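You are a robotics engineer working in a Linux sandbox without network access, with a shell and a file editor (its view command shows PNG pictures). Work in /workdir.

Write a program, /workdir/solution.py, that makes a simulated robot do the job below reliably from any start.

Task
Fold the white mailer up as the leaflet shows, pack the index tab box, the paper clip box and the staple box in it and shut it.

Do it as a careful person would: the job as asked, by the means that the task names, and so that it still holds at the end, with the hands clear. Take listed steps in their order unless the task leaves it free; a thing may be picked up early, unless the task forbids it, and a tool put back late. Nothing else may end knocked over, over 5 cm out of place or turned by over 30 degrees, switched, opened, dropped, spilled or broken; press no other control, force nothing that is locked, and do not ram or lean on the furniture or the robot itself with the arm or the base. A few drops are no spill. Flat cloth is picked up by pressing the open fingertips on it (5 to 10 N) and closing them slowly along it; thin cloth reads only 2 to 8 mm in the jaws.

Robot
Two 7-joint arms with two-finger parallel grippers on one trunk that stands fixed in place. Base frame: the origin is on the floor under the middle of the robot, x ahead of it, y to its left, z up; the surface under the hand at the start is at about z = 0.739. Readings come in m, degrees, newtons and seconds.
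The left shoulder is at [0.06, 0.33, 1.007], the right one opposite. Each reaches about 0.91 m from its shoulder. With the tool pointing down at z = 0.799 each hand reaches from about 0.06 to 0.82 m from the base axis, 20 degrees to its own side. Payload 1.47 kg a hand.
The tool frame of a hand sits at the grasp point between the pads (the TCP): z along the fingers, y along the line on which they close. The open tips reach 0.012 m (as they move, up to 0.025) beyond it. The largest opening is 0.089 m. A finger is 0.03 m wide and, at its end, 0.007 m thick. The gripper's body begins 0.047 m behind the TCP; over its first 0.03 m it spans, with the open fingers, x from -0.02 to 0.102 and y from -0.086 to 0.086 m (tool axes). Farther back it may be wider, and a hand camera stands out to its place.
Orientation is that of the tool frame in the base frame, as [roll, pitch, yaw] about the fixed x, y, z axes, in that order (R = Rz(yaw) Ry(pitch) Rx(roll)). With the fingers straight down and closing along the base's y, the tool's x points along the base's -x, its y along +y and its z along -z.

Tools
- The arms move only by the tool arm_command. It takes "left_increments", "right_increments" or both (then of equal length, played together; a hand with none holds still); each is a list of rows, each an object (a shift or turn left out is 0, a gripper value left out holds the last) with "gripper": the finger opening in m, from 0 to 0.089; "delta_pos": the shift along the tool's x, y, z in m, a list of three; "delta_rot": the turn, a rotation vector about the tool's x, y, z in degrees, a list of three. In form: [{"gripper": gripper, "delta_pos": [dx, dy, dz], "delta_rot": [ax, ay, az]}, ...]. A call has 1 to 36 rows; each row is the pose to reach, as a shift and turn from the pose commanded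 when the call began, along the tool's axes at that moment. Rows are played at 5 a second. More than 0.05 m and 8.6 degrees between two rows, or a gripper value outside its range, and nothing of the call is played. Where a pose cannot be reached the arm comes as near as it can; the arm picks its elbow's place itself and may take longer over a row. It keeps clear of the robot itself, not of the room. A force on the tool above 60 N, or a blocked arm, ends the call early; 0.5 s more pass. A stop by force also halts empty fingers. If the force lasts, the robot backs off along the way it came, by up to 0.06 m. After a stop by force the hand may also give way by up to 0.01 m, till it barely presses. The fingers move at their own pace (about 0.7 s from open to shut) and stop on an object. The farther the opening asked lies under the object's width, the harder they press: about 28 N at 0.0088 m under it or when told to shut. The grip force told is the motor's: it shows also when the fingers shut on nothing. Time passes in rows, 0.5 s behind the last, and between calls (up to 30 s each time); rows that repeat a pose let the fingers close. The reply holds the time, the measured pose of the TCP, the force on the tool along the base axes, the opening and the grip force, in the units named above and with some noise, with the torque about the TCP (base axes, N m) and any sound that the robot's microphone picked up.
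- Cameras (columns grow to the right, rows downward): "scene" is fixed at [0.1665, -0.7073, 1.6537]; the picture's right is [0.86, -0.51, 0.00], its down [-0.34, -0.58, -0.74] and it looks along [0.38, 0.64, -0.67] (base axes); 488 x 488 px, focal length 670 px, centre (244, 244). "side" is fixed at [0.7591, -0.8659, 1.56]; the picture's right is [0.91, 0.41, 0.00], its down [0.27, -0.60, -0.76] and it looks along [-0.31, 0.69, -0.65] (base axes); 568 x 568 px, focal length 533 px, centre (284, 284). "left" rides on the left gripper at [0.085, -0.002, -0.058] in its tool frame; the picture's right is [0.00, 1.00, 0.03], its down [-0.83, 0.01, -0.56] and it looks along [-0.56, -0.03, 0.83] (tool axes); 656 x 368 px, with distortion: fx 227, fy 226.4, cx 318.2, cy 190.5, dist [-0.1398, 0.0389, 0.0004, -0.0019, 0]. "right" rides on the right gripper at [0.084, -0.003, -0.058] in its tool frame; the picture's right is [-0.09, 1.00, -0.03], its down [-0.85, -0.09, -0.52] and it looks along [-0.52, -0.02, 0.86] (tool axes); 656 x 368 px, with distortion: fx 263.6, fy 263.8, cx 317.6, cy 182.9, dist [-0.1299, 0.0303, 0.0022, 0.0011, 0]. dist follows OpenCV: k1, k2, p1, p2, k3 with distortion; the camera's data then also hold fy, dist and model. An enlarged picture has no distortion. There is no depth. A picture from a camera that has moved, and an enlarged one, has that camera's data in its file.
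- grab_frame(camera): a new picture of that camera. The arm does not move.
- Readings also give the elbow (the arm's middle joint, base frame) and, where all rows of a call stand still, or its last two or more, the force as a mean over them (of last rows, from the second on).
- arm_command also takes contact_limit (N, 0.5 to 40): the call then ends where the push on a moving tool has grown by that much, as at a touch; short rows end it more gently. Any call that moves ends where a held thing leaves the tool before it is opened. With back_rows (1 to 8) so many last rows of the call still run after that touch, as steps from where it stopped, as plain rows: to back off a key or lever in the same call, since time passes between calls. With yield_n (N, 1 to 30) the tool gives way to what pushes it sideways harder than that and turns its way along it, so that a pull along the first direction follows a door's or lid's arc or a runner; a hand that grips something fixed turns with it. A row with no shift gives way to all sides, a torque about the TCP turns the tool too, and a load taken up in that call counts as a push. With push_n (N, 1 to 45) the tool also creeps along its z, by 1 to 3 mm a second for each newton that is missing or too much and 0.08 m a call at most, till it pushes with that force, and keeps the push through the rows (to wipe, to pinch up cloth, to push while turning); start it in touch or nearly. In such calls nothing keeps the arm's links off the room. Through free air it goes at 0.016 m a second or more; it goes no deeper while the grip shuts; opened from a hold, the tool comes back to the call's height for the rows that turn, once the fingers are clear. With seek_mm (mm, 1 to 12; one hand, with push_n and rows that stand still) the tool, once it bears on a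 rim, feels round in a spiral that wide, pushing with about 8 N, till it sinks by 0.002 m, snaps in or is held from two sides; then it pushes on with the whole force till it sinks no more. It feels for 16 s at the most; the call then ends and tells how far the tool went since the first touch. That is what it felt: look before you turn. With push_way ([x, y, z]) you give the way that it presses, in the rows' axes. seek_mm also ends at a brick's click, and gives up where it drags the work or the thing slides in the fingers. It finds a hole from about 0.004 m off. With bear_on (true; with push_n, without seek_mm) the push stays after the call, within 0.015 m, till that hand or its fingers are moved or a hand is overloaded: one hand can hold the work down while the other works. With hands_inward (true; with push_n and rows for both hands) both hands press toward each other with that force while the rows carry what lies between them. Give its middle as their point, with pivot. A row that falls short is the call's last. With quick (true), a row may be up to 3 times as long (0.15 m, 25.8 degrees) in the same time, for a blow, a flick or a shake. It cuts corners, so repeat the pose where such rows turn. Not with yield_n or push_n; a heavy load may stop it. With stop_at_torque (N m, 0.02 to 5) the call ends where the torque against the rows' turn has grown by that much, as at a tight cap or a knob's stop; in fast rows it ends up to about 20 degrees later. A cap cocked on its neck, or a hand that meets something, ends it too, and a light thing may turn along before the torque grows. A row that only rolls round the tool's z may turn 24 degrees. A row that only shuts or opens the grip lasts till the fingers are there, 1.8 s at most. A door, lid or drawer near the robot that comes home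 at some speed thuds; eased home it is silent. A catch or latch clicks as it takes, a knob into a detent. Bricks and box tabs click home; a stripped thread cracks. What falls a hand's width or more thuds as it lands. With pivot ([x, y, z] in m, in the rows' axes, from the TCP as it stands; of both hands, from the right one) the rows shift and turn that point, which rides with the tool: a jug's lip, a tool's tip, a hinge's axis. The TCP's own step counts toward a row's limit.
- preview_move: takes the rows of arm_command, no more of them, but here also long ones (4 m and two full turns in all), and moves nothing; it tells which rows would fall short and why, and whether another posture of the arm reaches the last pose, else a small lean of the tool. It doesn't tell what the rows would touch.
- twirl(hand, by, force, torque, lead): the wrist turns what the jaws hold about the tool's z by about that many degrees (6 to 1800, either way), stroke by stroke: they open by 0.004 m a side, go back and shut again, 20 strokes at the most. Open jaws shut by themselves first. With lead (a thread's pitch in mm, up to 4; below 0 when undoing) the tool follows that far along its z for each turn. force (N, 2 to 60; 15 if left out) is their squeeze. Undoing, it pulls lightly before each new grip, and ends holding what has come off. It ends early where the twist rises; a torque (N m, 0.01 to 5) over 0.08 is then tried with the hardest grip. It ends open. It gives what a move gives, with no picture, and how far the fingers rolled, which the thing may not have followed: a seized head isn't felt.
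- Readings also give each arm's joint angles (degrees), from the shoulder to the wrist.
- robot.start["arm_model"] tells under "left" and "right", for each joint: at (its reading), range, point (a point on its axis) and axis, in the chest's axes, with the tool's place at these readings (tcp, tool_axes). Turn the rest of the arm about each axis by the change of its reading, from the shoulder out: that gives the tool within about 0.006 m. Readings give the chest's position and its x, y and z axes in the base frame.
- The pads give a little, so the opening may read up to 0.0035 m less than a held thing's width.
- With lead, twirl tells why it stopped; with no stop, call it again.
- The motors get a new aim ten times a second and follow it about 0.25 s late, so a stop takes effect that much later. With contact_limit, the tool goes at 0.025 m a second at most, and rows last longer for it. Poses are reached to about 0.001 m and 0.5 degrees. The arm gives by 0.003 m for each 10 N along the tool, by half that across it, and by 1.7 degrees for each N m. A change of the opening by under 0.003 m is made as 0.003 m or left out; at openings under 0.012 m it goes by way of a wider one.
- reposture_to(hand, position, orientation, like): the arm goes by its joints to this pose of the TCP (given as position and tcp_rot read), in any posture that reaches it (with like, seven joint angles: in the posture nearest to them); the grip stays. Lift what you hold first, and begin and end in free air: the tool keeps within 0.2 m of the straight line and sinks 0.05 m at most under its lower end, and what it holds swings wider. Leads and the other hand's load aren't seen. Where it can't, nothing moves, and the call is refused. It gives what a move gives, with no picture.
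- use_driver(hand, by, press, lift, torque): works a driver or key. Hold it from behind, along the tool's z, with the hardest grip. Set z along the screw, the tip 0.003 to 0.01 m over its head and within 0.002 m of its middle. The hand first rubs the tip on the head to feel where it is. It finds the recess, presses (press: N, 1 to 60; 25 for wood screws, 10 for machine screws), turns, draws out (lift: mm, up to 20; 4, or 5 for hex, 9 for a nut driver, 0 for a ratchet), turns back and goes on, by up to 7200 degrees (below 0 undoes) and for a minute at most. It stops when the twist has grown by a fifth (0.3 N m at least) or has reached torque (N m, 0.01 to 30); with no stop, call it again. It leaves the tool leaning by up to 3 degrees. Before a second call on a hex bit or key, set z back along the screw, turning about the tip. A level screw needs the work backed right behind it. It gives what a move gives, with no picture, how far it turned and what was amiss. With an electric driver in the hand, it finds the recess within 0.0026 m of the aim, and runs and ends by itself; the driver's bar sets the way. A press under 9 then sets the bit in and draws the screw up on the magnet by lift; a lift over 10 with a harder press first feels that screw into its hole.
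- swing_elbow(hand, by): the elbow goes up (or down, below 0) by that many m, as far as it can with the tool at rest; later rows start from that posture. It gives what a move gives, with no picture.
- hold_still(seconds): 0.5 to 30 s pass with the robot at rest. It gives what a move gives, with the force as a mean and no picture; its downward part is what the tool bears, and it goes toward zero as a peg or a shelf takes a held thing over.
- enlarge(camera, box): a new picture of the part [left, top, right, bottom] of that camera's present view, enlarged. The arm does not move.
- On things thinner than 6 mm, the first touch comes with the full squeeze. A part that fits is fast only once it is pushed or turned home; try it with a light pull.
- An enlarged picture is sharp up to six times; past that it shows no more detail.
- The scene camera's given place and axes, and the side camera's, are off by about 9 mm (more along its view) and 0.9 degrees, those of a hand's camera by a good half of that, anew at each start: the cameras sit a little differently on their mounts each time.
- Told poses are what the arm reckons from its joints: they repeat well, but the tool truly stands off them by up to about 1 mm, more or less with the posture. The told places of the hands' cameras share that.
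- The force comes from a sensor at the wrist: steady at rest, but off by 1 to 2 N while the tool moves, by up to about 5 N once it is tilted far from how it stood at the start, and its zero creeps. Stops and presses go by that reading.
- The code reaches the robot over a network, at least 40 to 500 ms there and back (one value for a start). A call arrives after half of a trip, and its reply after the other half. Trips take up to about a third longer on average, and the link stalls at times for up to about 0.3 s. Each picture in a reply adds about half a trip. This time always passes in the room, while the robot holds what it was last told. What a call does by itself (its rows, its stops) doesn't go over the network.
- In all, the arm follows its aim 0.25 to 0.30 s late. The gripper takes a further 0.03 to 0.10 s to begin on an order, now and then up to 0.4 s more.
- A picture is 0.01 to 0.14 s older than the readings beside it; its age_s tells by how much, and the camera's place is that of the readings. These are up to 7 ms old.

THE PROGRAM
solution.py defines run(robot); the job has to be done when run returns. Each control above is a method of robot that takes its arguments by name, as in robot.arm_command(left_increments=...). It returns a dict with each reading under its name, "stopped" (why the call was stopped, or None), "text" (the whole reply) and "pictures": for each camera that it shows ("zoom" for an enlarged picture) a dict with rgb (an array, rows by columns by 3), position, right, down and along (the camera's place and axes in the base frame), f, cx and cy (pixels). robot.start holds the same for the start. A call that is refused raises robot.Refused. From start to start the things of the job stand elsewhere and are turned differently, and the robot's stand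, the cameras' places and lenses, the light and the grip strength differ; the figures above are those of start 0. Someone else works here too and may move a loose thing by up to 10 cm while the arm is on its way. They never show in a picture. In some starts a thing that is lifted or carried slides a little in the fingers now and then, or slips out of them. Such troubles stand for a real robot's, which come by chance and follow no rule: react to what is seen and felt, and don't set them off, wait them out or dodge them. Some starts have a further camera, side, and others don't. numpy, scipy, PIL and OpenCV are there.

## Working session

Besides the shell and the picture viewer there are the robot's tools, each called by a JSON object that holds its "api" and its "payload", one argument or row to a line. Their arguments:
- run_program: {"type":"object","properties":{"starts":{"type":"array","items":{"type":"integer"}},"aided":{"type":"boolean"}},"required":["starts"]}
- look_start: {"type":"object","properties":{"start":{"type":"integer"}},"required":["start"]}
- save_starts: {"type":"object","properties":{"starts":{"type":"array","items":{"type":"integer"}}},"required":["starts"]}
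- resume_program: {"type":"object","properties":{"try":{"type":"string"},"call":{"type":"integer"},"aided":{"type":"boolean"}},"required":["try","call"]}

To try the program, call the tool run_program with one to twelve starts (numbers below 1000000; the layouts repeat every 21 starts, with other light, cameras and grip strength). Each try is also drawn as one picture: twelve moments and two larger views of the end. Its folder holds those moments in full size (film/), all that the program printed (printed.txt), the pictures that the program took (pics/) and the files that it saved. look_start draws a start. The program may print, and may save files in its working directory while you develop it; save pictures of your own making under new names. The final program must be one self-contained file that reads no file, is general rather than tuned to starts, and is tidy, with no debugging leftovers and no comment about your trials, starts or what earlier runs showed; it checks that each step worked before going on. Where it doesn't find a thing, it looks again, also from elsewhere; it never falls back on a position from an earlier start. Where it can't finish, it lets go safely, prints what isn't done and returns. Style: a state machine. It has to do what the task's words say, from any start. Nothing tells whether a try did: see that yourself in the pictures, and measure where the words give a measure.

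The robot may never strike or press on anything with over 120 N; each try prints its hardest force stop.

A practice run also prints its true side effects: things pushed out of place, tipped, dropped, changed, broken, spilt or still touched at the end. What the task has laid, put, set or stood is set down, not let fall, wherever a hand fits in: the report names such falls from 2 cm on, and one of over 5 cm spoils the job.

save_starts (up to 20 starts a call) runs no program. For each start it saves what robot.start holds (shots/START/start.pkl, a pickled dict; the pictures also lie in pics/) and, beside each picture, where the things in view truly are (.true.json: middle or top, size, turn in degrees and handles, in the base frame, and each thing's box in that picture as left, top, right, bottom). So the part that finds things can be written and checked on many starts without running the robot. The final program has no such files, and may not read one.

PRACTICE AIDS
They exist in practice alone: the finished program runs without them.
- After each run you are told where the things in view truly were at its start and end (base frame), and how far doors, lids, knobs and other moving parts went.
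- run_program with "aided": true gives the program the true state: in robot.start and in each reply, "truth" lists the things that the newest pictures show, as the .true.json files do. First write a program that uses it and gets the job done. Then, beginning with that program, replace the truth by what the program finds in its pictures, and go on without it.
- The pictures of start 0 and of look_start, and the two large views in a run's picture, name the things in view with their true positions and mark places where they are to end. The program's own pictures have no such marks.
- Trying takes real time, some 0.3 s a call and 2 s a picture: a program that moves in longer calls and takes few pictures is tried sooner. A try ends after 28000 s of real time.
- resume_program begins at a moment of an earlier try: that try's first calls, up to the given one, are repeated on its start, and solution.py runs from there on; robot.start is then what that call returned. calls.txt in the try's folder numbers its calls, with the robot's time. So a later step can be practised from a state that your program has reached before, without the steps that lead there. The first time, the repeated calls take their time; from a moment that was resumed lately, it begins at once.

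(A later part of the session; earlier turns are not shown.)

```bash
cd /workdir && wc -l src/*.py && cat src/a_base.py
```

```text
  328 src/a_base.py
  188 src/c_model.py
  331 src/d_vision.py
  117 src/e_scene.py
  514 src/f_fold.py
  244 src/g_pack.py
  137 src/h_lid.py
   49 src/i_run.py
 1908 total
"""Fold the white mailer up, pack the three small boxes in it and shut it.

Lengths are in metres, angles in degrees, forces in newtons. The mailer frame has its origin on
the desk under the middle of the base panel, y towards the lid and z up. The work is done with
the lid towards the robot, so that the left hand serves side +1 (+x) and the right hand side -1.
"""
import re
from collections import Counter, namedtuple
from contextlib import suppress
from copy import copy
from functools import partial
from itertools import product, takewhile

import cv2
import numpy as np
from scipy.ndimage import binary_fill_holes
from scipy.spatial import ConvexHull
from scipy.spatial.transform import Rotation

X, Y, UP = np.eye(3)
SIDES = (1, -1)
Pose = namedtuple('Pose', 'p R g')      # place and axes of the TCP, finger opening


class Failure(Exception):
    """A step did not work."""


# ---------------------------------------------------------------- geometry

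def sin(a):
    return np.sin(np.radians(a))


def cos(a):
    return np.cos(np.radians(a))


def bearing(v):
    return np.degrees(np.arctan2(v[1], v[0]))


def wrap(a):
    return (a + 180) % 360 - 180


def norm(v):
    return np.linalg.norm(v, axis=-1)


def unit(v):
    return np.asarray(v, float) / norm(v)[..., None]


def rot(axis, a):
    x, y, z = axis
    K = np.array([[0, -z, y], [z, 0, -x], [-y, x, 0]])
    return np.eye(3) + sin(a) * K + (1 - cos(a)) * K @ K


def from_rotvec(v):
    return Rotation.from_rotvec(v, degrees=True).as_matrix()


def to_rotvec(R):
    return Rotation.from_matrix(R).as_rotvec(degrees=True)


def hand_axes(camera, lean=0, towards=0):
    """Fingers down, camera at one bearing, the wrist leaning towards another."""
    return rot([-sin(towards), cos(towards), 0], lean) @ rot(UP, camera) @ np.diag([1., -1, -1])


def mirror(side, R):
    """Tool axes that are given for side +1, for either side."""
    return R if side > 0 else np.diag([-1., 1, 1]) @ R @ np.diag([1., -1, 1])


# ---------------------------------------------------------------- the robot

FINGER = np.array([0.0155, 0.0055])     # half width and thickness of a fingertip
WIDEST = 0.089


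def tip_length(g):
    """How far the fingertips stand beyond the TCP at this opening."""
    return np.sqrt(0.055 ** 2 - (g / 2 - 0.009) ** 2) - 0.03


def hand_blocks(g):
    """Low and high corners of boxes, in the tool frame, that cover a hand."""
    tip, half = tip_length(g), g / 2
    blocks = [((-0.024, -0.05, -0.08), (0.024, 0.05, -0.045)), ((-0.056, -0.052, -0.3), (0.042, 0.052, -0.077))]
    for side in SIDES:
        for x, y0, y1, z0, z1 in ((0.018, half - 0.002, half + 0.014, tip - 0.04, tip + 0.002),
                                  (0.018, half - 0.008, half + 0.026, tip - 0.062, tip - 0.036),
                                  (0.018, 0, 0.054 + 0.38 * g, -0.08, tip - 0.056)):
            y0, y1 = sorted((side * y0, side * y1))
            blocks.append(((-x, y0, z0), (x, y1, z1)))
    return np.array(blocks)


class Arm:
    """An arm's model, its latest readings and the pose that it was last told."""
    STIFFNESS = np.array([1800, 1500, 900, 900, 1000, 900, 800.])

    def __init__(self, name, start):
        self.name = name
        self.model = start['arm_model'][name]
        self.chest = np.array(start['chest position'])
        self.shoulder = self.chest + self.model['point'][0]
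        self.errors = np.zeros(9)       # the camera's shift and turn on its mount, and the arm's shift
        self.bearing_on = False
        self.read(start)
        self.aim = self.pose._replace(g=min(max(self.pose.g, 0), WIDEST))
        self.trust = 1

    def read(self, reply):
        R = Rotation.from_euler('xyz', reply[self.name + '_tcp_rot'], degrees=True).as_matrix()
        self.pose = Pose(reply[self.name + '_position'] + self.errors[6:], R, reply[self.name + '_opening'])
        self.force = np.array(reply[self.name + '_ft_force'])
        self.squeeze = reply[self.name + '_grasp_force']
        self.joints = reply[self.name + '_joint angles']

    def forget_aim(self):
        self.aim = self.pose._replace(g=self.aim.g)
        self.trust = 0

    def settle(self):
        """In free air the measured pose scatters about the commanded one."""
        self.trust = 1 if norm(self.pose.p - self.aim.p) > 0.003 else min(self.trust + 1, 4)
        turn = from_rotvec(to_rotvec(self.pose.R @ self.aim.R.T) / self.trust)
        self.aim = Pose(self.aim.p + (self.pose.p - self.aim.p) / self.trust, turn @ self.aim.R, self.aim.g)

    def pinches(self):
        return self.aim.g == 0 and self.pose.g > 0.001

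    def tip(self):
        return self.pose.p + self.pose.R[:, 2] * tip_length(self.pose.g)

    def shifted(self, by, g=None):
        return Pose(self.aim.p + by, self.aim.R, self.aim.g if g is None else g)

    def forward(self, joints):
        """The tool's place, its axes and the Jacobian."""
        R, t, points, axes = np.eye(3), self.chest, [], []
        for point, axis, at, q in zip(self.model['point'], unit(self.model['axis']), self.model['at'], joints):
            points.append(R @ point + t)
            axes.append(R @ axis)
            turn = rot(axis, q - at)
            R, t = R @ turn, t + R @ (point - turn @ point)
        p = R @ self.model['tcp'] + t
        return p, R @ np.transpose(self.model['tool_axes']), np.c_[np.cross(axes, p - points), axes].T

    def posture(self, pose):
        """Joint angles for a pose, with the elbow straight up."""
        way = bearing(pose.p - 0.25 * pose.R[:, 2] - self.shoulder)
        q = np.array([way * self.model['axis'][0][2], 15, 0, 110, 0, 60, 0])
        for _ in range(80):
            p, R, J = self.forward(q)
            J[:, 2] = 0
            miss = np.r_[pose.p - p, np.radians(to_rotvec(pose.R @ R.T))]
            step = np.degrees(J.T @ np.linalg.solve(J @ J.T + 1e-4 * np.eye(6), miss))
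            q += step / max(1, abs(step).max() / 17)
        return wrap(q)

    def strain(self, pose):
        """Distance from shoulder to wrist, and the wrist's roll, that a pose calls for."""
        x, y, z = (pose.p - 0.247 * pose.R[:, 2] - self.shoulder) @ pose.R
        return np.hypot(np.hypot(x, y) - 0.076, z), abs(bearing((x, y)))

    def reaches(self, pose):
        stretch, roll = self.strain(pose)
        return 0.13 < stretch < 0.642 and roll < 150

    def drawn_in(self, pose):
        """The pose, moved towards the shoulder at its height till it is well within reach."""
        while self.strain(pose)[0] > 0.61:
            pose = pose._replace(p=pose.p + 0.01 * unit((self.shoulder - pose.p) * (1, 1, 0)))
        return pose

    def give(self, force):
        """The shift of the aim that makes the tool press with this force."""
        J = self.forward(self.joints)[2][:3]
        return (J / self.STIFFNESS) @ J.T @ force + 0.00026 * np.asarray(force)

    def lean_and_roll(self, pose):
        """Tool axes as a lean and a bearing that never winds the camera past the shoulder."""
        axis = np.cross(-UP, pose.R[:, 2])
        lean = axis / max(norm(axis), 1e-9) * bearing((-pose.R[2, 2], norm(axis)))
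        outwards = bearing(pose.p - 0.2 * pose.R[:, 2] - self.shoulder)
        return np.r_[lean[:2], outwards + wrap(bearing(from_rotvec(-lean) @ pose.R[:, 0]) - outwards)]

    def leg(self, a, b, count):
        """So many poses on the way from a to b."""
        u, v = self.lean_and_roll(a), self.lean_and_roll(b)
        poses = []
        for t in np.arange(1, count + 1) / count:
            w = u + (v - u) * t
            poses.append(Pose(a.p + (b.p - a.p) * t, from_rotvec([w[0], w[1], 0]) @ hand_axes(w[2]), b.g))
        return poses

    def rows_for(self, a, b, step):
        count = int(norm(b.p - a.p) / step) + 1
        while True:
            poses = [a] + self.leg(a, b, count)
            turn = max(norm(to_rotvec(p.R.T @ q.R)) for p, q in zip(poses, poses[1:]))
            if turn < 8.3:
                return count
            count = max(count + 1, int(count * turn / 8.3))


class Hands:
    """Moves both arms through poses in the base frame."""

    def __init__(self, robot):
        self.robot = robot
        self.arms = {1: Arm('left', robot.start), -1: Arm('right', robot.start)}
        self.heard = ''

    def __getitem__(self, side):
        return self.arms[side]

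    def take(self, reply):
        for arm in self.arms.values():
            arm.read(reply)
        self.heard += reply['text'].partition('heard')[2].partition('\n')[0]
        return reply

    def play(self, ways, step=0.03, carrying=False, **limits):
        """Go through the poses of each side's way, in time with each other. True after a touch."""
        length = max(len(way) for way in ways.values())
        ways = {self[side]: list(way) + [way[-1]] * (length - len(way)) for side, way in ways.items()}
        while any(ways.values()):
            rows = {arm: [arm.aim] for arm in ways}
            for goals in zip(*ways.values()):
                count = max(arm.rows_for(rows[arm][-1], goal, step) for arm, goal in zip(ways, goals))
                for arm, goal in zip(ways, goals):
                    rows[arm] += arm.leg(rows[arm][-1], goal, count)
            idle = {arm: arm.aim for arm in self.arms.values() if arm not in rows}
            reply = self.command({arm: way[1:37] for arm, way in rows.items()}, limits)
            if carrying and any(arm.squeeze < 0.5 for arm in rows):
                raise Failure('the box has slipped out of the fingers')
            done = 37
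            if reply['stopped']:
                if 'left the tool' in reply['text']:
                    done = int(reply['text'].split('stopped in row ')[1].split()[0].strip(':'))
                    for arm, aim in idle.items():       # a stop takes the load off the other hand, too
                        if norm(aim.p - arm.aim.p) > 0.004:
                            self.command({arm: arm.leg(arm.aim, aim, 4)[:3]}, {})
                elif 'contact_limit' in limits:
                    return True
                else:
                    raise Failure('an arm was stopped: %s' % reply['stopped'])
            ways = {arm: way[done:] for arm, way in rows.items()}
        return False

    def command(self, rows, limits):
        increments = {}
        for arm, poses in rows.items():
            p0, R0, _ = arm.aim
            increments[arm.name + '_increments'] = [
                dict(delta_pos=((p - p0) @ R0).tolist(), delta_rot=to_rotvec(R0.T @ R).tolist(),
                     gripper=float(np.clip(g, 0, WIDEST))) for p, R, g in poses]
        reply = self.take(self.robot.arm_command(**increments, **limits))
        for arm, poses in rows.items():
            arm.aim, arm.bearing_on = poses[-1], 'bear_on' in limits
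            if 'push_n' in limits or re.search('now the measured|out of reach', reply['text']):
                arm.forget_aim()
        for arm in self.arms.values():
            if reply['stopped'] and not arm.bearing_on:
                arm.forget_aim()
        return reply

    def go(self, side, *poses, **options):
        return self.play({side: poses}, **options)

    def fly(self, ways):
        """A quick move that ends in free air."""
        self.play(ways, step=0.045)
        if any(norm(self[side].pose.p - self[side].aim.p) > 0.0025 for side in ways):
            self.play({side: [self[side].aim] for side in ways})
        for side in ways:
            self[side].settle()

    def unwind(self, side, pose):
        """Go to a pose high above the desk and take the plain posture there."""
        arm = self[side]
        try:
            self.take(self.robot.reposture_to(
                hand=arm.name, position=(pose.p - arm.errors[6:]).tolist(), like=arm.posture(pose).tolist(),
                orientation=Rotation.from_matrix(pose.R).as_euler('xyz', degrees=True).tolist()))
            arm.forget_aim()
        except self.robot.Refused:
            pass
        self.fly({side: [pose]})

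    def bear_down(self, side, force):
        """Press down from where the hand is, and go on pressing."""
        arm = self[side]
        way = unit(arm.give(-UP)) @ arm.aim.R
        self.go(side, *[arm.aim] * 6, push_n=force, push_way=way.tolist(), bear_on=True)

    def lift_off(self, side, height=0.03):
        """Take the load off the hand without dragging, then raise it."""
        arm = self[side]
        unload = arm.give(arm.force)
        self.go(side, arm.shifted(unload), arm.shifted(unload + UP * height))
        arm.settle()

    def let_go(self):
        """Free both hands and draw them back, last the one that pins the mailer down."""
        for side, arm in sorted(self.arms.items(), key=lambda item: item[1].force[2]):
            unload, g = arm.give(arm.force), min(arm.pose.g + 0.025, WIDEST) if arm.pose.g > 0.002 else 0
            with suppress(Failure, self.robot.Refused):
                self.go(side, *[arm.shifted(unload)] * 3, *[arm.shifted(unload, g)] * 3,
                        arm.shifted(unload + 0.03 * UP - 0.07 * arm.aim.R[:, 2], g), step=0.012)
                arm.settle()

    def look(self, *sides):
        views = []
        for side in sides:
            name = self[side].name
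            picture = self.robot.grab_frame(camera=name)['pictures'][name]
            views.append(View(picture, self[side].errors, [arm.pose for arm in self.arms.values()]))
        return views
```

```bash
cd /workdir && cat src/f_fold.py
```

```text
# ---------------------------------------------------------------- bringing the blank into place

PIVOT = np.array([0, 0.04, 0])          # the middle of the smallest circle round the blank
WORK_YAW = 90


def pad_pose(mailer, point, R, outwards, g, side=1):
    """The pose that sets the lower edge of the outer finger's pad at a point."""
    return mailer.pose(point, R, g, Y * g / 2 * np.sign(R[:, 1] @ outwards), side)


def way_to_work_place(scene):
    """The blank at each step of sliding to the work place and then turning there.

    The work place is as near as it can be with the lid's right wing still on the desk."""
    mailer = scene.mailer
    for goal in np.linspace((0.49, -0.01), (0.52, -0.04), 5):
        if scene.plan.read(scene.margin, goal + (-0.185, -0.104)) > 0.01:
            break
    start, turn = mailer.to_base(PIVOT)[:2], wrap(WORK_YAW - mailer['yaw'])
    steps = [(place, 0) for place in np.linspace(start, goal, int(norm(goal - start) / 0.015) + 2)]
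    steps += [(goal, angle) for angle in np.linspace(0, turn, int(abs(turn) / 5) + 2)]
    way = []
    for place, angle in steps:
        x, y = place - (rot(UP, mailer['yaw'] + angle) @ PIVOT)[:2]
        way.append(mailer.altered(dict(x=x, y=y, yaw=mailer['yaw'] + angle)))
    return way


def feel_desk(hands, poses, doubt=0.0014):
    """Lower open fingers till they touch the desk. Returns how far under these poses each went."""
    hands.play({side: [pose._replace(p=pose.p + UP * (doubt + z)) for z in (0.007, 0.002)] for side, pose in poses.items()})
    free = {side: hands[side].force[2] for side in poses}
    depths, feeling = {}, list(poses)
    for depth in np.arange(-doubt, doubt + 0.004, 0.0007):
        depths.update(dict.fromkeys(feeling, depth))
        hands.play({side: [poses[side]._replace(p=poses[side].p - UP * depth)] for side in feeling})
        feeling = [side for side in feeling if hands[side].force[2] - free[side] < 1.2]
        if not feeling:
            return depths
    raise Failure('the fingers did not meet the desk')


def place_blank(scene, hands):
    """Cage the blank between two finger pads in opposite inside corners, and steer it."""
    mailer = scene.mailer

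    def cage(blank, side, corner, flips, gap=0, z=0):
        corner = side * np.r_[corner, 0]
        R = hand_axes(flips[side > 0] - 45 * corner[0] * corner[1], 6, bearing(corner))
        return pad_pose(blank, corner * (0.153 + gap, 0.067 + gap, 0) + UP * z, R, corner, 0.06)

    def workable(*grip):
        return list(takewhile(lambda blank: all(hands[side].reaches(cage(blank, side, *grip)) for side in SIDES)
                              and (blank.axes @ np.r_[grip[0] * np.array([0.153, 0.067]), 0])[1] > 0.05,
                              way_to_work_place(scene)))

    for _ in range(8):
        goal = way_to_work_place(scene)[-1]
        if norm(goal.origin - mailer.origin) < 0.012 and abs(goal['yaw'] - mailer['yaw']) < 4:
            return
        grip = max(product(product(SIDES, SIDES), product((0, 180), repeat=2)), key=lambda grip: (
            len(workable(*grip)),
            -sum(np.dot(hands[side].strain(cage(mailer, side, *grip)), (500, 1)) ** 2 for side in SIDES)))
        scene.turn_hands({side: cage(mailer, side, *grip) for side in SIDES})
        scene.approach(lambda: {side: [cage(mailer, side, *grip, 0.008, z) for z in (0.12, 0.04)] for side in SIDES})
        way = workable(*grip)
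        if not way:
            continue
        depths = feel_desk(hands, {side: cage(mailer, side, *grip, 0.008) for side in SIDES}, 0.004)
        hands.play({side: [cage(blank, side, *grip, 0, 0.0007 - depths[side]) for blank in way] for side in SIDES})
        mailer.state.update(way[-1].state)
        hands.fly({side: [cage(mailer, side, *grip, 0.004), cage(mailer, side, *grip, 0.008, 0.12)] for side in SIDES})
        scene.locate()
    raise Failure('the blank did not come to the work place')


def calibrate(scene, hands):
    """Learn each arm's own error from a touch of the desk, and its camera's from close views of the blank."""
    mailer = scene.mailer

    def by_blank(side, z):
        return pad_pose(mailer, [0.23, -0.1, z], hand_axes(-90, 4, 0), X, 0.06, side)

    scene.turn_hands({side: by_blank(side, 0) for side in SIDES})
    scene.approach(lambda: {side: [by_blank(side, 0.03)] for side in SIDES})
    feel_desk(hands, {side: by_blank(side, 0) for side in SIDES}, 0.004)
    rises = {side: by_blank(side, 0).p[2] - hands[side].pose.p[2] for side in SIDES}
    hands.fly({side: [by_blank(side, 0.03)] for side in SIDES})
    views = []
    for point, axes in (((0.12, -0.02, 0.03), (-90,)), ((0.12, 0.06, 0.05), (0,)), ((0.21, 0.04, 0.1), (-150,)),
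                        ((0.16, 0.03, 0.22), (-60, 15, 0)), ((0.21, -0.07, 0.12), (-90, 45, 0))):
        hands.fly({side: [mailer.pose(point, hand_axes(*axes), side=side)] for side in SIDES})
        views += hands.look(*SIDES)
    before = {side: hands[side].errors[6:].copy() for side in SIDES}
    for side in SIDES:
        hands[side].errors[8] += rises[side]
    fit(mailer, views, dict(x=0.005, y=0.005, yaw=2), (10, 6, 3, 1.5, 1.5), [hands[side].errors for side in SIDES])
    for side, arm in hands.arms.items():
        arm.aim = arm.shifted(arm.errors[6:] - before[side])
    if agreement(mailer, views) < scene.SURE:
        raise Failure('the views of the blank do not agree')


# ---------------------------------------------------------------- folding the tray

def fingertip(mailer, point, normal, R, side=1):
    """Shut fingers that just touch a face at a point."""
    return mailer.pose(point, R, 0, np.r_[-FINGER * np.clip((normal @ R)[:2] * 8, -1, 1), 0], side)


def hold_pose(mailer, side, spot, R, z=0):
    """Shut fingers on the flat board."""
    return mailer.pose([*spot, BOARD + FINGER @ abs(R[2, :2]) + z + 0.08 * sin(mailer['base'])], R, side=side)


def hold_down(scene, hands, side, spot, R):
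    scene.mailer.state['base'] = 0
    hands.go(side, *(hold_pose(scene.mailer, side, spot, R, z) for z in (0.008, 0.002, -0.001)), step=0.012)
    hands.bear_down(side, 38)


def hold_side_panel(scene, hands, side):
    """Let one hand pin the blank down by its flat side panel, and bring the other one to wait."""
    mailer, spot, R = scene.mailer, (0.146, 0), hand_axes(-90, 45, 0)
    if hands[side].bearing_on:
        return
    scene.approach(lambda: {side: [scene.ready(side), hold_pose(mailer, side, spot, R, 0.02)]})
    hold_down(scene, hands, side, spot, R)
    if hands[-side].bearing_on:
        hands.lift_off(-side)
    hands.fly({-side: [scene.ready(-side)]})


class FreeEdge:
    """A panel's edge that lies on the desk, some length outwards from a point of its hinge."""

    def __init__(self, mailer, hinge, outwards, length, camera, g=0.06, lean=4.2):
        self.mailer, self.hinge, self.outwards, self.length, self.g = mailer, np.r_[hinge, 0.], outwards, length, g
        self.R = hand_axes(camera, lean, camera + 90 * np.sign(sin(bearing(outwards) - camera)))

    def pad(self, out, z, angle=0):
        """The pad's lower edge keeps in line with the edge of the panel, which stands at an angle."""
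        axis = np.cross(self.R[:, 0], rot(np.cross(self.outwards, UP), angle) @ self.R[:, 0])
        R = from_rotvec(np.degrees(axis)) @ self.R
        return pad_pose(self.mailer, self.hinge + self.outwards * out + UP * z, R, self.outwards, self.g)

    def hover(self, z):
        return self.pad(self.length + 0.007, z)

    def pry(self, hands, side, push, top, slant=0):
        """Press the pad on the edge, towards the hinge, and lift the panel by friction.

        slant: how far the edge's normal points along x."""
        arm = hands[side]

        def radial(angle):
            return self.outwards * cos(angle) + UP * sin(angle)

        def pressing(angle, force):
            lift = radial(angle + 90) * min(0.2, angle * 0.017) / self.length
            radius = self.length - 0.001 * min(angle / 30, 1) ** 2 - 0.00017 * force
            pose = self.pad(radius * cos(angle), radius * sin(angle), angle)
            return pose._replace(p=pose.p + arm.give(self.mailer.axes @ (lift - (radial(angle) + X * slant) * force)))

        free = arm.force
        self.hinge[2] -= feel_desk(hands, {side: self.hover(0)})[side] + 0.0002
        hands.go(side, pressing(0, 0), pressing(0, push / 2))
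        for angles, force in ((0,), push + 1), ((0,), push + 1), ((1, 2), push), ((5, 9, 14), push), ((19, 24), push):
            hands.go(side, *(pressing(angle, force) for angle in angles))
            felt = (arm.force - free) @ self.mailer.axes @ radial(angles[-1])
            self.length -= np.clip((force - felt) * 0.0006, -0.002, 0.002)
        hands.go(side, *(pressing(angle, push * (1.35 - angle / 80)) for angle in np.linspace(30, top, 4)))
        z = self.length * sin(top * 0.45)
        hands.go(side, pressing(top * 0.85, push * 0.4), pressing(top * 0.65, push / 4), pressing(top / 2, 0),
                 self.pad(self.length + 0.01, z), self.pad(self.length + 0.01, z + 0.03))
        arm.settle()


def pry_wall(scene, hands, edge, *how):
    """Pry a long wall up while the other hand pins the base down."""
    spot, R = (0, 0.03), hand_axes(-90, 35, 0)
    if not hands[1].bearing_on:
        scene.turn_hands({1: scene.ready(1), -1: edge.hover(0)})
        scene.approach(lambda: {1: [hold_pose(scene.mailer, 1, spot, R, 0.02)], -1: [edge.hover(0.08)]})
        hold_down(scene, hands, 1, spot, R)
    scene.approach(lambda: {-1: [edge.hover(0.08), edge.hover(0.025)]})
    edge.pry(hands, -1, *how)
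    hands.fly({-1: [edge.hover(0.1)]})


def lift_front(scene, hands):
    """Raise the front wall's edge far enough for a finger to get behind it."""
    pry_wall(scene, hands, FreeEdge(scene.mailer, (-0.04, -0.054), -Y, 0.065, 180), 11.5, 52)
    scene.check({'front': (14, 8, 60)})


def lift_back(scene, hands):
    """The same for the back wall, which is lifted with the lid by a wing's edge."""
    def lifted():
        return scene.mailer['back'] + 0.58 * scene.mailer['lid'] > 7

    if lifted():
        return
    pry_wall(scene, hands, FreeEdge(scene.mailer, (-0.104, 0.054), Y, 0.155, 196, 0.08, 3), 7.5, 54, -0.36)
    scene.mailer.state.update(back=12, lid=6)
    hold_side_panel(scene, hands, -1)
    scene.locate(('back', 'lid'))
    if not lifted():
        raise Failure('it has slipped off the finger')


def sweep_wall(scene, hands, way, length, keys):
    """Fold a long wall well past upright with shut fingers, for it springs back.

    Each key holds the wall's angle, the finger's x, its depth under the edge and its two leans."""
    arm, out, wall = hands[-1], way * Y, 'back' if way > 0 else 'front'

    def finger(angle, x, depth, lean, sideways, press=0):
        R = rot(X, -way * lean) @ hand_axes(180, sideways, 0)
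        radial, normal = out * cos(angle) + UP * sin(angle), out * sin(angle) - UP * cos(angle)
        edge = np.array([x, way * 0.054, BOARD / 2]) + radial * length + normal * BOARD / 2
        upwards = out * sin(lean) + UP * cos(lean) if angle < 90 - lean else radial
        return scene.mailer.pose(edge - upwards * depth + (out * cos(lean) - UP * sin(lean)) * (FINGER[1] - press), R)

    keys = [key for key in keys if key[0] > scene.mailer[wall] - 7]
    angle, x, depth, lean, sideways = keys[0][:5]
    above = finger(angle, x, depth, lean, sideways, -0.015)
    above = above._replace(p=above.p + UP * 0.06)
    hands.fly({-1: [above._replace(g=arm.aim.g), above, finger(angle, x, depth - 0.003, lean, sideways, -0.012)]})
    hands.go(-1, *(finger(*key) for key in keys), *[finger(154, *keys[-1][1:])] * 2, step=0.04)
    back = [key[:5] for key in keys[::-1] if key[0] > 72] + [(68, *keys[0][1:5])]
    hands.go(-1, *(finger(*key) for key in back))
    hands.fly({-1: [arm.shifted(UP * (0.1 if way > 0 else 0.045))]})
    scene.mailer.state.update({(wall + ' ear', side): -4 for side in SIDES})


def fold_back(scene, hands):
    hold_side_panel(scene, hands, 1)
    keys = [(angle, 0.112, min(angle / 700, 0.018), 25, 10) for angle in (9, 17, 26, 35, 45, 55, 65, 77, 89, 101)]
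    keys += [(112, 0.105, 0.025, 25, 5), (122, 0.075, 0.04, 22, 0), (129, 0.045, 0.07, 17, 0),
             (135, 0.02, 0.103, 10, 0), (146, 0.02, 0.106, 5, 0)]
    sweep_wall(scene, hands, 1, 0.157, keys)
    hands.fly({-1: [scene.mailer.pose(point, hand_axes(180)) for point in ([0.05, -0.05, 0.26], [-0.03, -0.135, 0.12])]})
    scene.check({'back': (78, 62, 100), 'lid': (8, -10, 30)})
    scene.mailer.locked.add('base')


def fold_front(scene, hands):
    hold_side_panel(scene, hands, 1)
    sweep_wall(scene, hands, -1, 0.065, [(angle, 0.03, min(0.008 + angle / 15000, 0.012), 7, -20, 0.001)
                                        for angle in range(14, 147, 12)])
    hands.fly({-1: [scene.mailer.pose([-0.19, -0.1, 0.13], hand_axes(-110)), scene.ready(-1)]})
    scene.check({'front': (78, 62, 100)})


def fold_ears(scene, hands, side):
    """Fold both ears of a side flat against their walls, from where they spring back to square."""
    mailer, R = scene.mailer, hand_axes(-90, 45, 0)
    hold_side_panel(scene, hands, -side)
    for wall, way, tilts in ('front', -1, (10, 0, 0, 0)), ('back', 1, (-10, 0, 2, 24)):
        upright = max(mailer[wall], 76)
        up, inwards = way * Y * cos(upright) + UP * sin(upright), UP * cos(upright) - way * Y * sin(upright)

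        def finger(angle, gap=0):
            tilted = rot(X, np.interp(angle, (0, 50, 115, 170), tilts)) @ R
            behind = X * sin(angle) - inwards * cos(angle)
            point = ((0.0905, way * 0.054, 0) + up * 0.008 + (X * cos(angle) + inwards * sin(angle)) * 0.037
                     + behind * (FINGER @ abs(behind @ tilted)[:2] + BOARD / 2 + gap))
            point[2] = 0.011 + 0.05 * cos(upright) * max(0, sin(angle))
            return mailer.pose(point, tilted, side=side)

        start = mailer[wall + ' ear', side] - 4
        if start > 76:
            continue
        way_in = [[0.17, way * 0.02, 0.03]] + [[0.17, way * 0.09, 0.03], [0.145, way * 0.095, 0.02]] * int(start < 20)
        scene.approach(lambda: {side: [mailer.pose(point, R, side=side) for point in way_in]})
        hands.go(side, finger(start, 0.01), *map(finger, np.linspace(start, 116, 9)))
        mailer.state[wall + ' ear', side] = 112
        scene.locate()
        hands.go(side, *map(finger, (131, 146, 161, 176, 176)))
        hands.go(side, *map(finger, (161, 135)),
                 *(mailer.pose(point, R, side=side) for point in ([0.075, 0, 0.05], [0.09, 0, 0.072], [0.13, 0, 0.065])))
    hands.fly({side: [scene.ready(side)]})
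    scene.check({'front': (68, 46, 90), 'back': (67, 46, 90),
                 ('front ear', side): (89, 78, 115), ('back ear', side): (89, 78, 115)})


def lift_side(scene, hands, side):
    """Pry a side's edge off the desk."""
    if sum(scene.mailer[panel, side] for panel in ('outer', 'rim', 'inner')) > 14:
        return
    edge = FreeEdge(scene.mailer, (side * 0.162, -0.025), side * X, 0.07, -90)
    scene.approach(lambda: {side: [edge.hover(0.08), edge.hover(0.02)]})
    edge.pry(hands, side, 8, 55)
    scene.check({('inner', side): (19, 11, 70)})


class EarGrip:
    """The right hand's jaws, level on the slanting tops of its ears. Closing, they draw the long walls up."""

    def __init__(self, scene, hands):
        self.scene, self.hands, self.force = scene, hands, 27
        self.drawn = None

    def take(self):
        self.hands.lift_off(-1)
        self.scene.approach(lambda: {-1: [
            self.scene.mailer.pose([0.17, 0, 0.07], hand_axes(-90, 45, 0), side=-1),
            self.pose(self.walls(), 0, (0.05, 0, 0.03)), self.pose(self.walls(), 0, UP * 0.012)]})
        self.drawn = self.walls()
        self.hands.go(-1, *(self.pose(self.drawn, force) for force in np.linspace(-2, self.force, 4)))

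    def release(self):
        if self.drawn is not None:
            self.drawn = None
            self.hands.lift_off(-1)
            self.hands.fly({-1: [self.hands[-1].shifted(self.scene.mailer.axes @ X * -0.06)]})

    def walls(self):
        return np.array([self.scene.mailer['front'], self.scene.mailer['back']])

    def pose(self, walls, force, shift=0):
        x = 0.086 + 0.018 * cos(walls.mean())          # leads the ears inwards, or they would buckle outwards
        a, b = np.c_[[x, x], (0.054 + 0.054 * cos(walls) - 0.039 * sin(walls)) * (-1, 1),
                     BOARD / 2 + 0.054 * sin(walls) + 0.039 * cos(walls)] + shift
        R = rot(X, bearing((b - a)[1:])) @ hand_axes(180, 86, 0)
        pose = self.scene.mailer.pose((a + b) / 2, R, min(norm(b - a) - 2 * FINGER[1], WIDEST), (-FINGER[0], 0, -0.016), -1)
        return pose._replace(p=pose.p + self.hands[-1].give(-UP * force))

    def draw(self, goal, leeway):
        """Draw till the front and the back wall are seen to stand at these angles."""
        if self.drawn is None:
            self.take()
        for _ in range(5):
            self.scene.check({wall: (self.scene.mailer[wall], 46, 100) for wall in ('front', 'back')})
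            lack = goal - self.walls()
            if abs(lack).max() < leeway:
                return
            steps = np.linspace(self.drawn, np.minimum(self.drawn + 0.68 * lack, 99), max(int(abs(lack.sum()) / 5), 1) + 1)
            self.hands.go(-1, *(self.pose(walls, self.force) for walls in steps[1:]))
            self.drawn = steps[-1]
            self.scene.mailer.state.update(front=goal[0], back=goal[1])


def at_side(mailer, side, x, z, lean, g):
    """The pose that puts the inner fingertip at a place by a side, with the wrist leaning outwards."""
    return pad_pose(mailer, [x, -0.014, z], rot(Y, lean) @ hand_axes(-90, 7, -90), -X, g, side)


def round_hinge(mailer, side, z, angle, radius, lean=40, g=0):
    """The fingertip at a place about the side's lower or upper hinge, which is at height z."""
    return at_side(mailer, side, 0.093 + radius * cos(angle), z + radius * sin(angle), lean, g)


def roll_pose(mailer, side, angle, lean, radius=0.05):
    """One finger keeps the outer wall upright while the other holds the inner wall at an angle."""
    top = np.array([0.093, 0.067])
    rim = 90 + np.interp(angle, (180, 225), (55, 80))
    normal, closing = np.array([sin(angle), -cos(angle)]), np.array([-cos(lean), sin(lean)])
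    x, z = inner = (top + 0.0065 * np.array([cos(rim), sin(rim)]) + radius * np.array([cos(angle), sin(angle)])
                    + normal * (BOARD / 2 + 0.005 * max(0, -normal @ closing)))
    g = max((inner - top) @ closing + BOARD / 2, (top[0] - x + BOARD / 2) / cos(lean))
    return at_side(mailer, side, x, z, lean, g)


def astride(mailer, side, x, z, g):
    """The jaws across a side wall."""
    return mailer.pose([x, -0.012, z], hand_axes(-90, 7, -90), g, side=side)


def raise_side(scene, hands, side):
    """Take a side up on shut fingers. They keep near its edge, so that only the lowest crease yields."""
    mailer = scene.mailer
    at = partial(round_hinge, mailer, side, 0)
    hands.fly({side: [at(30, 0.17, g=hands[side].aim.g), at(19, 0.187), at(10, 0.18)]})
    hands.go(side, at(3, 0.157), at(2.8, 0.147), at(3, 0.136), at(8.5, 0.1305), at(19, 0.127), at(29, 0.125),
             *(at(angle, 0.122) for angle in range(40, 101, 12)), at(89, 0.091), step=0.014)
    mailer.state.update({('rim', side): 5, ('inner', side): 22})
    scene.check({('outer', side): (88, 65, 115)})


def sprung(mailer, side):
    """Whether a side has been rolled and has come open again."""
    return mailer['rim', side] + mailer['inner', side] > 55


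def fold_rim(scene, hands, side):
    """Fold the first of the two creases on top, which takes a push close to it, and let the side spring back."""
    at = partial(round_hinge, scene.mailer, side, 0.067)
    hands.go(side, at(100, 0.017), at(116, 0.018), at(132, 0.018), at(148, 0.019))
    hands.go(side, at(164, 0.02), at(180, 0.021, 32), at(200, 0.024, 20))
    hands.go(side, at(170, 0.021, 32), at(110, 0.014), at(15, 0.035), at(-3, 0.087, 35), step=0.014)


def roll_side(scene, hands, side):
    """Push a side upright with open jaws and roll its inner wall over the ears. Returns whether that is down."""
    mailer, arm = scene.mailer, hands[side]
    at = partial(at_side, mailer, side, lean=35, g=0.055)
    hands.fly({side: [at(0.17, max(mailer.to_own(arm.tip())[2], 0.062)), at(0.18, 0.062), at(0.18, 0.062)]})
    hands.go(side, at(0.115, 0.064), at(0.085, 0.072), at(0.05, 0.076), at(0.043, 0.066, lean=22),
             roll_pose(mailer, side, 198, 12), step=0.012)
    for keys in ((210, 8), (225, 4)), ((240, 0), (252, 0)):
        hands.go(side, *(roll_pose(mailer, side, *key) for key in keys))
        if arm.pose.g > arm.aim.g + 0.01 or arm.pose.p[2] > arm.aim.p[2] + 0.007:
            hands.go(side, at(0.04, 0.07, lean=12, g=0.075), at(0.05, 0.1, lean=12, g=WIDEST))
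            return False
    return True


def pinch_side(scene, hands, side):
    """Pinch the inner wall upright. Returns whether its tabs have caught."""
    mailer, arm = scene.mailer, hands[side]
    wall, thickness = partial(astride, mailer, side), 0.024
    hands.go(side, wall(0.08, 0.025, 0.034), wall(0.08, 0.009, 0.034))
    for _ in range(6):
        hands.go(side, *[wall(0.0945 - max(thickness - 0.014, 0.0095) / 2, 0.009, 0)] * 2)
        thickness = min(arm.pose.g, 0.03)
        hands.go(side, wall(0.0945 - thickness / 2, 0.009, thickness + 0.004))
        if thickness < 0.0105:
            break
    hands.go(side, wall(0.088, 0.013, 0.032), wall(0.082, 0.016, 0.05), wall(0.082, 0.016, 0.05), wall(0.082, 0.083, 0.05))
    angles = {('outer', side): 90, ('rim', side): 80, ('inner', side): 100}
    mailer.state.update(angles)
    scene.locate(angles)
    return sum(mailer[name] for name in angles) > 250 or 'click' in hands.heard


def lock_side(scene, hands, side, grip=None):
    """Roll a side and press its tabs into their slots."""
    mailer, arm = scene.mailer, hands[side]
    wall = partial(astride, mailer, side, 0.088)
    for attempt in range(3):
        hands.heard = ''
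        if grip:
            grip.draw((86.7, 87.7), 1.3)
        if not attempt and not sprung(mailer, side):
            fold_rim(scene, hands, side)
        if roll_side(scene, hands, side) and pinch_side(scene, hands, side):
            hands.go(side, *[wall(0.083, 0)] * 3, wall(0.072, 0))
            hands.go(side, arm.shifted(arm.give(-UP * 42)), step=0.003)
            hands.go(side, wall(0.07, 0), wall(0.086, 0))
            if 'click' in hands.heard:
                return mailer.lock({'front': 89, 'back': 89, ('front ear', side): 90, ('back ear', side): 90,
                                    ('outer', side): 90, ('rim', side): 94, ('inner', side): 86})
        hands.fly({side: [wall(0.14, arm.aim.g)]})
        scene.check({('outer', side): (52, 10, 100), ('rim', side): (46, -30, 130), ('inner', side): (56, 10, 130)})
    raise Failure('the tabs did not click home')


def on_wall(mailer, side, gap, out=0):
    return fingertip(mailer, [0.092 + out, -0.015, 0.0685 + gap], UP, hand_axes(-90, 50, 0), side)


def hold_wall(scene, hands, side, force):
    """Pin the tray down by the top of a finished side wall."""
    arm = hands[side]
    scene.approach(lambda: {side: [on_wall(scene.mailer, side, 0.013, 0.005)]})
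    hands.go(side, on_wall(scene.mailer, side, 0.002), step=0.008)
    hands.go(side, arm.shifted(arm.give(-UP * force) - UP * 0.002), step=0.005)


def spread_ears(scene, hands, side):
    """Open the jaws between a side's ears, so that they stand inside the line of the outer wall."""
    def between(x, z, g):
        return scene.mailer.pose([x, 0, z], hand_axes(180, 70, 0), g, side=side)

    hands.fly({side: [between(0.125, 0.06, 0.01), between(0.115, 0.028, 0.01)]})
    hands.go(side, *(between(x, 0.028, g) for x, g in (
        (0.09, 0.01), (0.075, 0.02), (0.06, 0.04), (0.058, 0.06), (0.058, 0.08), (0.058, WIDEST), (0.058, WIDEST),
        (0.058, 0.04), (0.075, 0.02), (0.115, 0.02))), between(0.15, 0.07, 0.02))


def fold_first_side(scene, hands):
    """The rim comes down only if both long walls stand within two degrees or so of their final angle."""
    hold_side_panel(scene, hands, -1)
    lift_side(scene, hands, 1)
    grip = EarGrip(scene, hands)
    grip.draw((80, 81), 4)
    if not sprung(scene.mailer, 1):
        raise_side(scene, hands, 1)
    lock_side(scene, hands, 1, grip)
    grip.release()


def fold_second_side(scene, hands):
    hold_wall(scene, hands, 1, 36)
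    if not sprung(scene.mailer, -1):
        if scene.mailer['outer', -1] < 10:
            spread_ears(scene, hands, -1)
        lift_side(scene, hands, -1)
        raise_side(scene, hands, -1)
    lock_side(scene, hands, -1)
    hands.lift_off(1)


def check_pinch(hands, *sides):
    if not all(hands[side].pinches() for side in sides):
        raise Failure('the jaws have missed the board')


def place_tray(scene, hands):
    """Draw the tray nearer by a side wall, to where both hands reach round the lid."""
    mailer = scene.mailer
    wall = partial(astride, mailer, 1, 0.09)
    scene.approach(lambda: {1: [wall(0.09, 0.035)], -1: [scene.ready(-1)]})
    hands.go(1, wall(0.04, 0.035), wall(0.04, 0.035), wall(0.04, 0), wall(0.04, 0))
    check_pinch(hands, 1)
    mailer.state.update(x=0.45, y=0, yaw=WORK_YAW)
    hands.go(1, wall(0.042, 0), wall(0.04, 0), wall(0.04, 0.035), wall(0.09, 0.035))
    hands.fly({1: [scene.ready(1)]})
    scene.locate()
```

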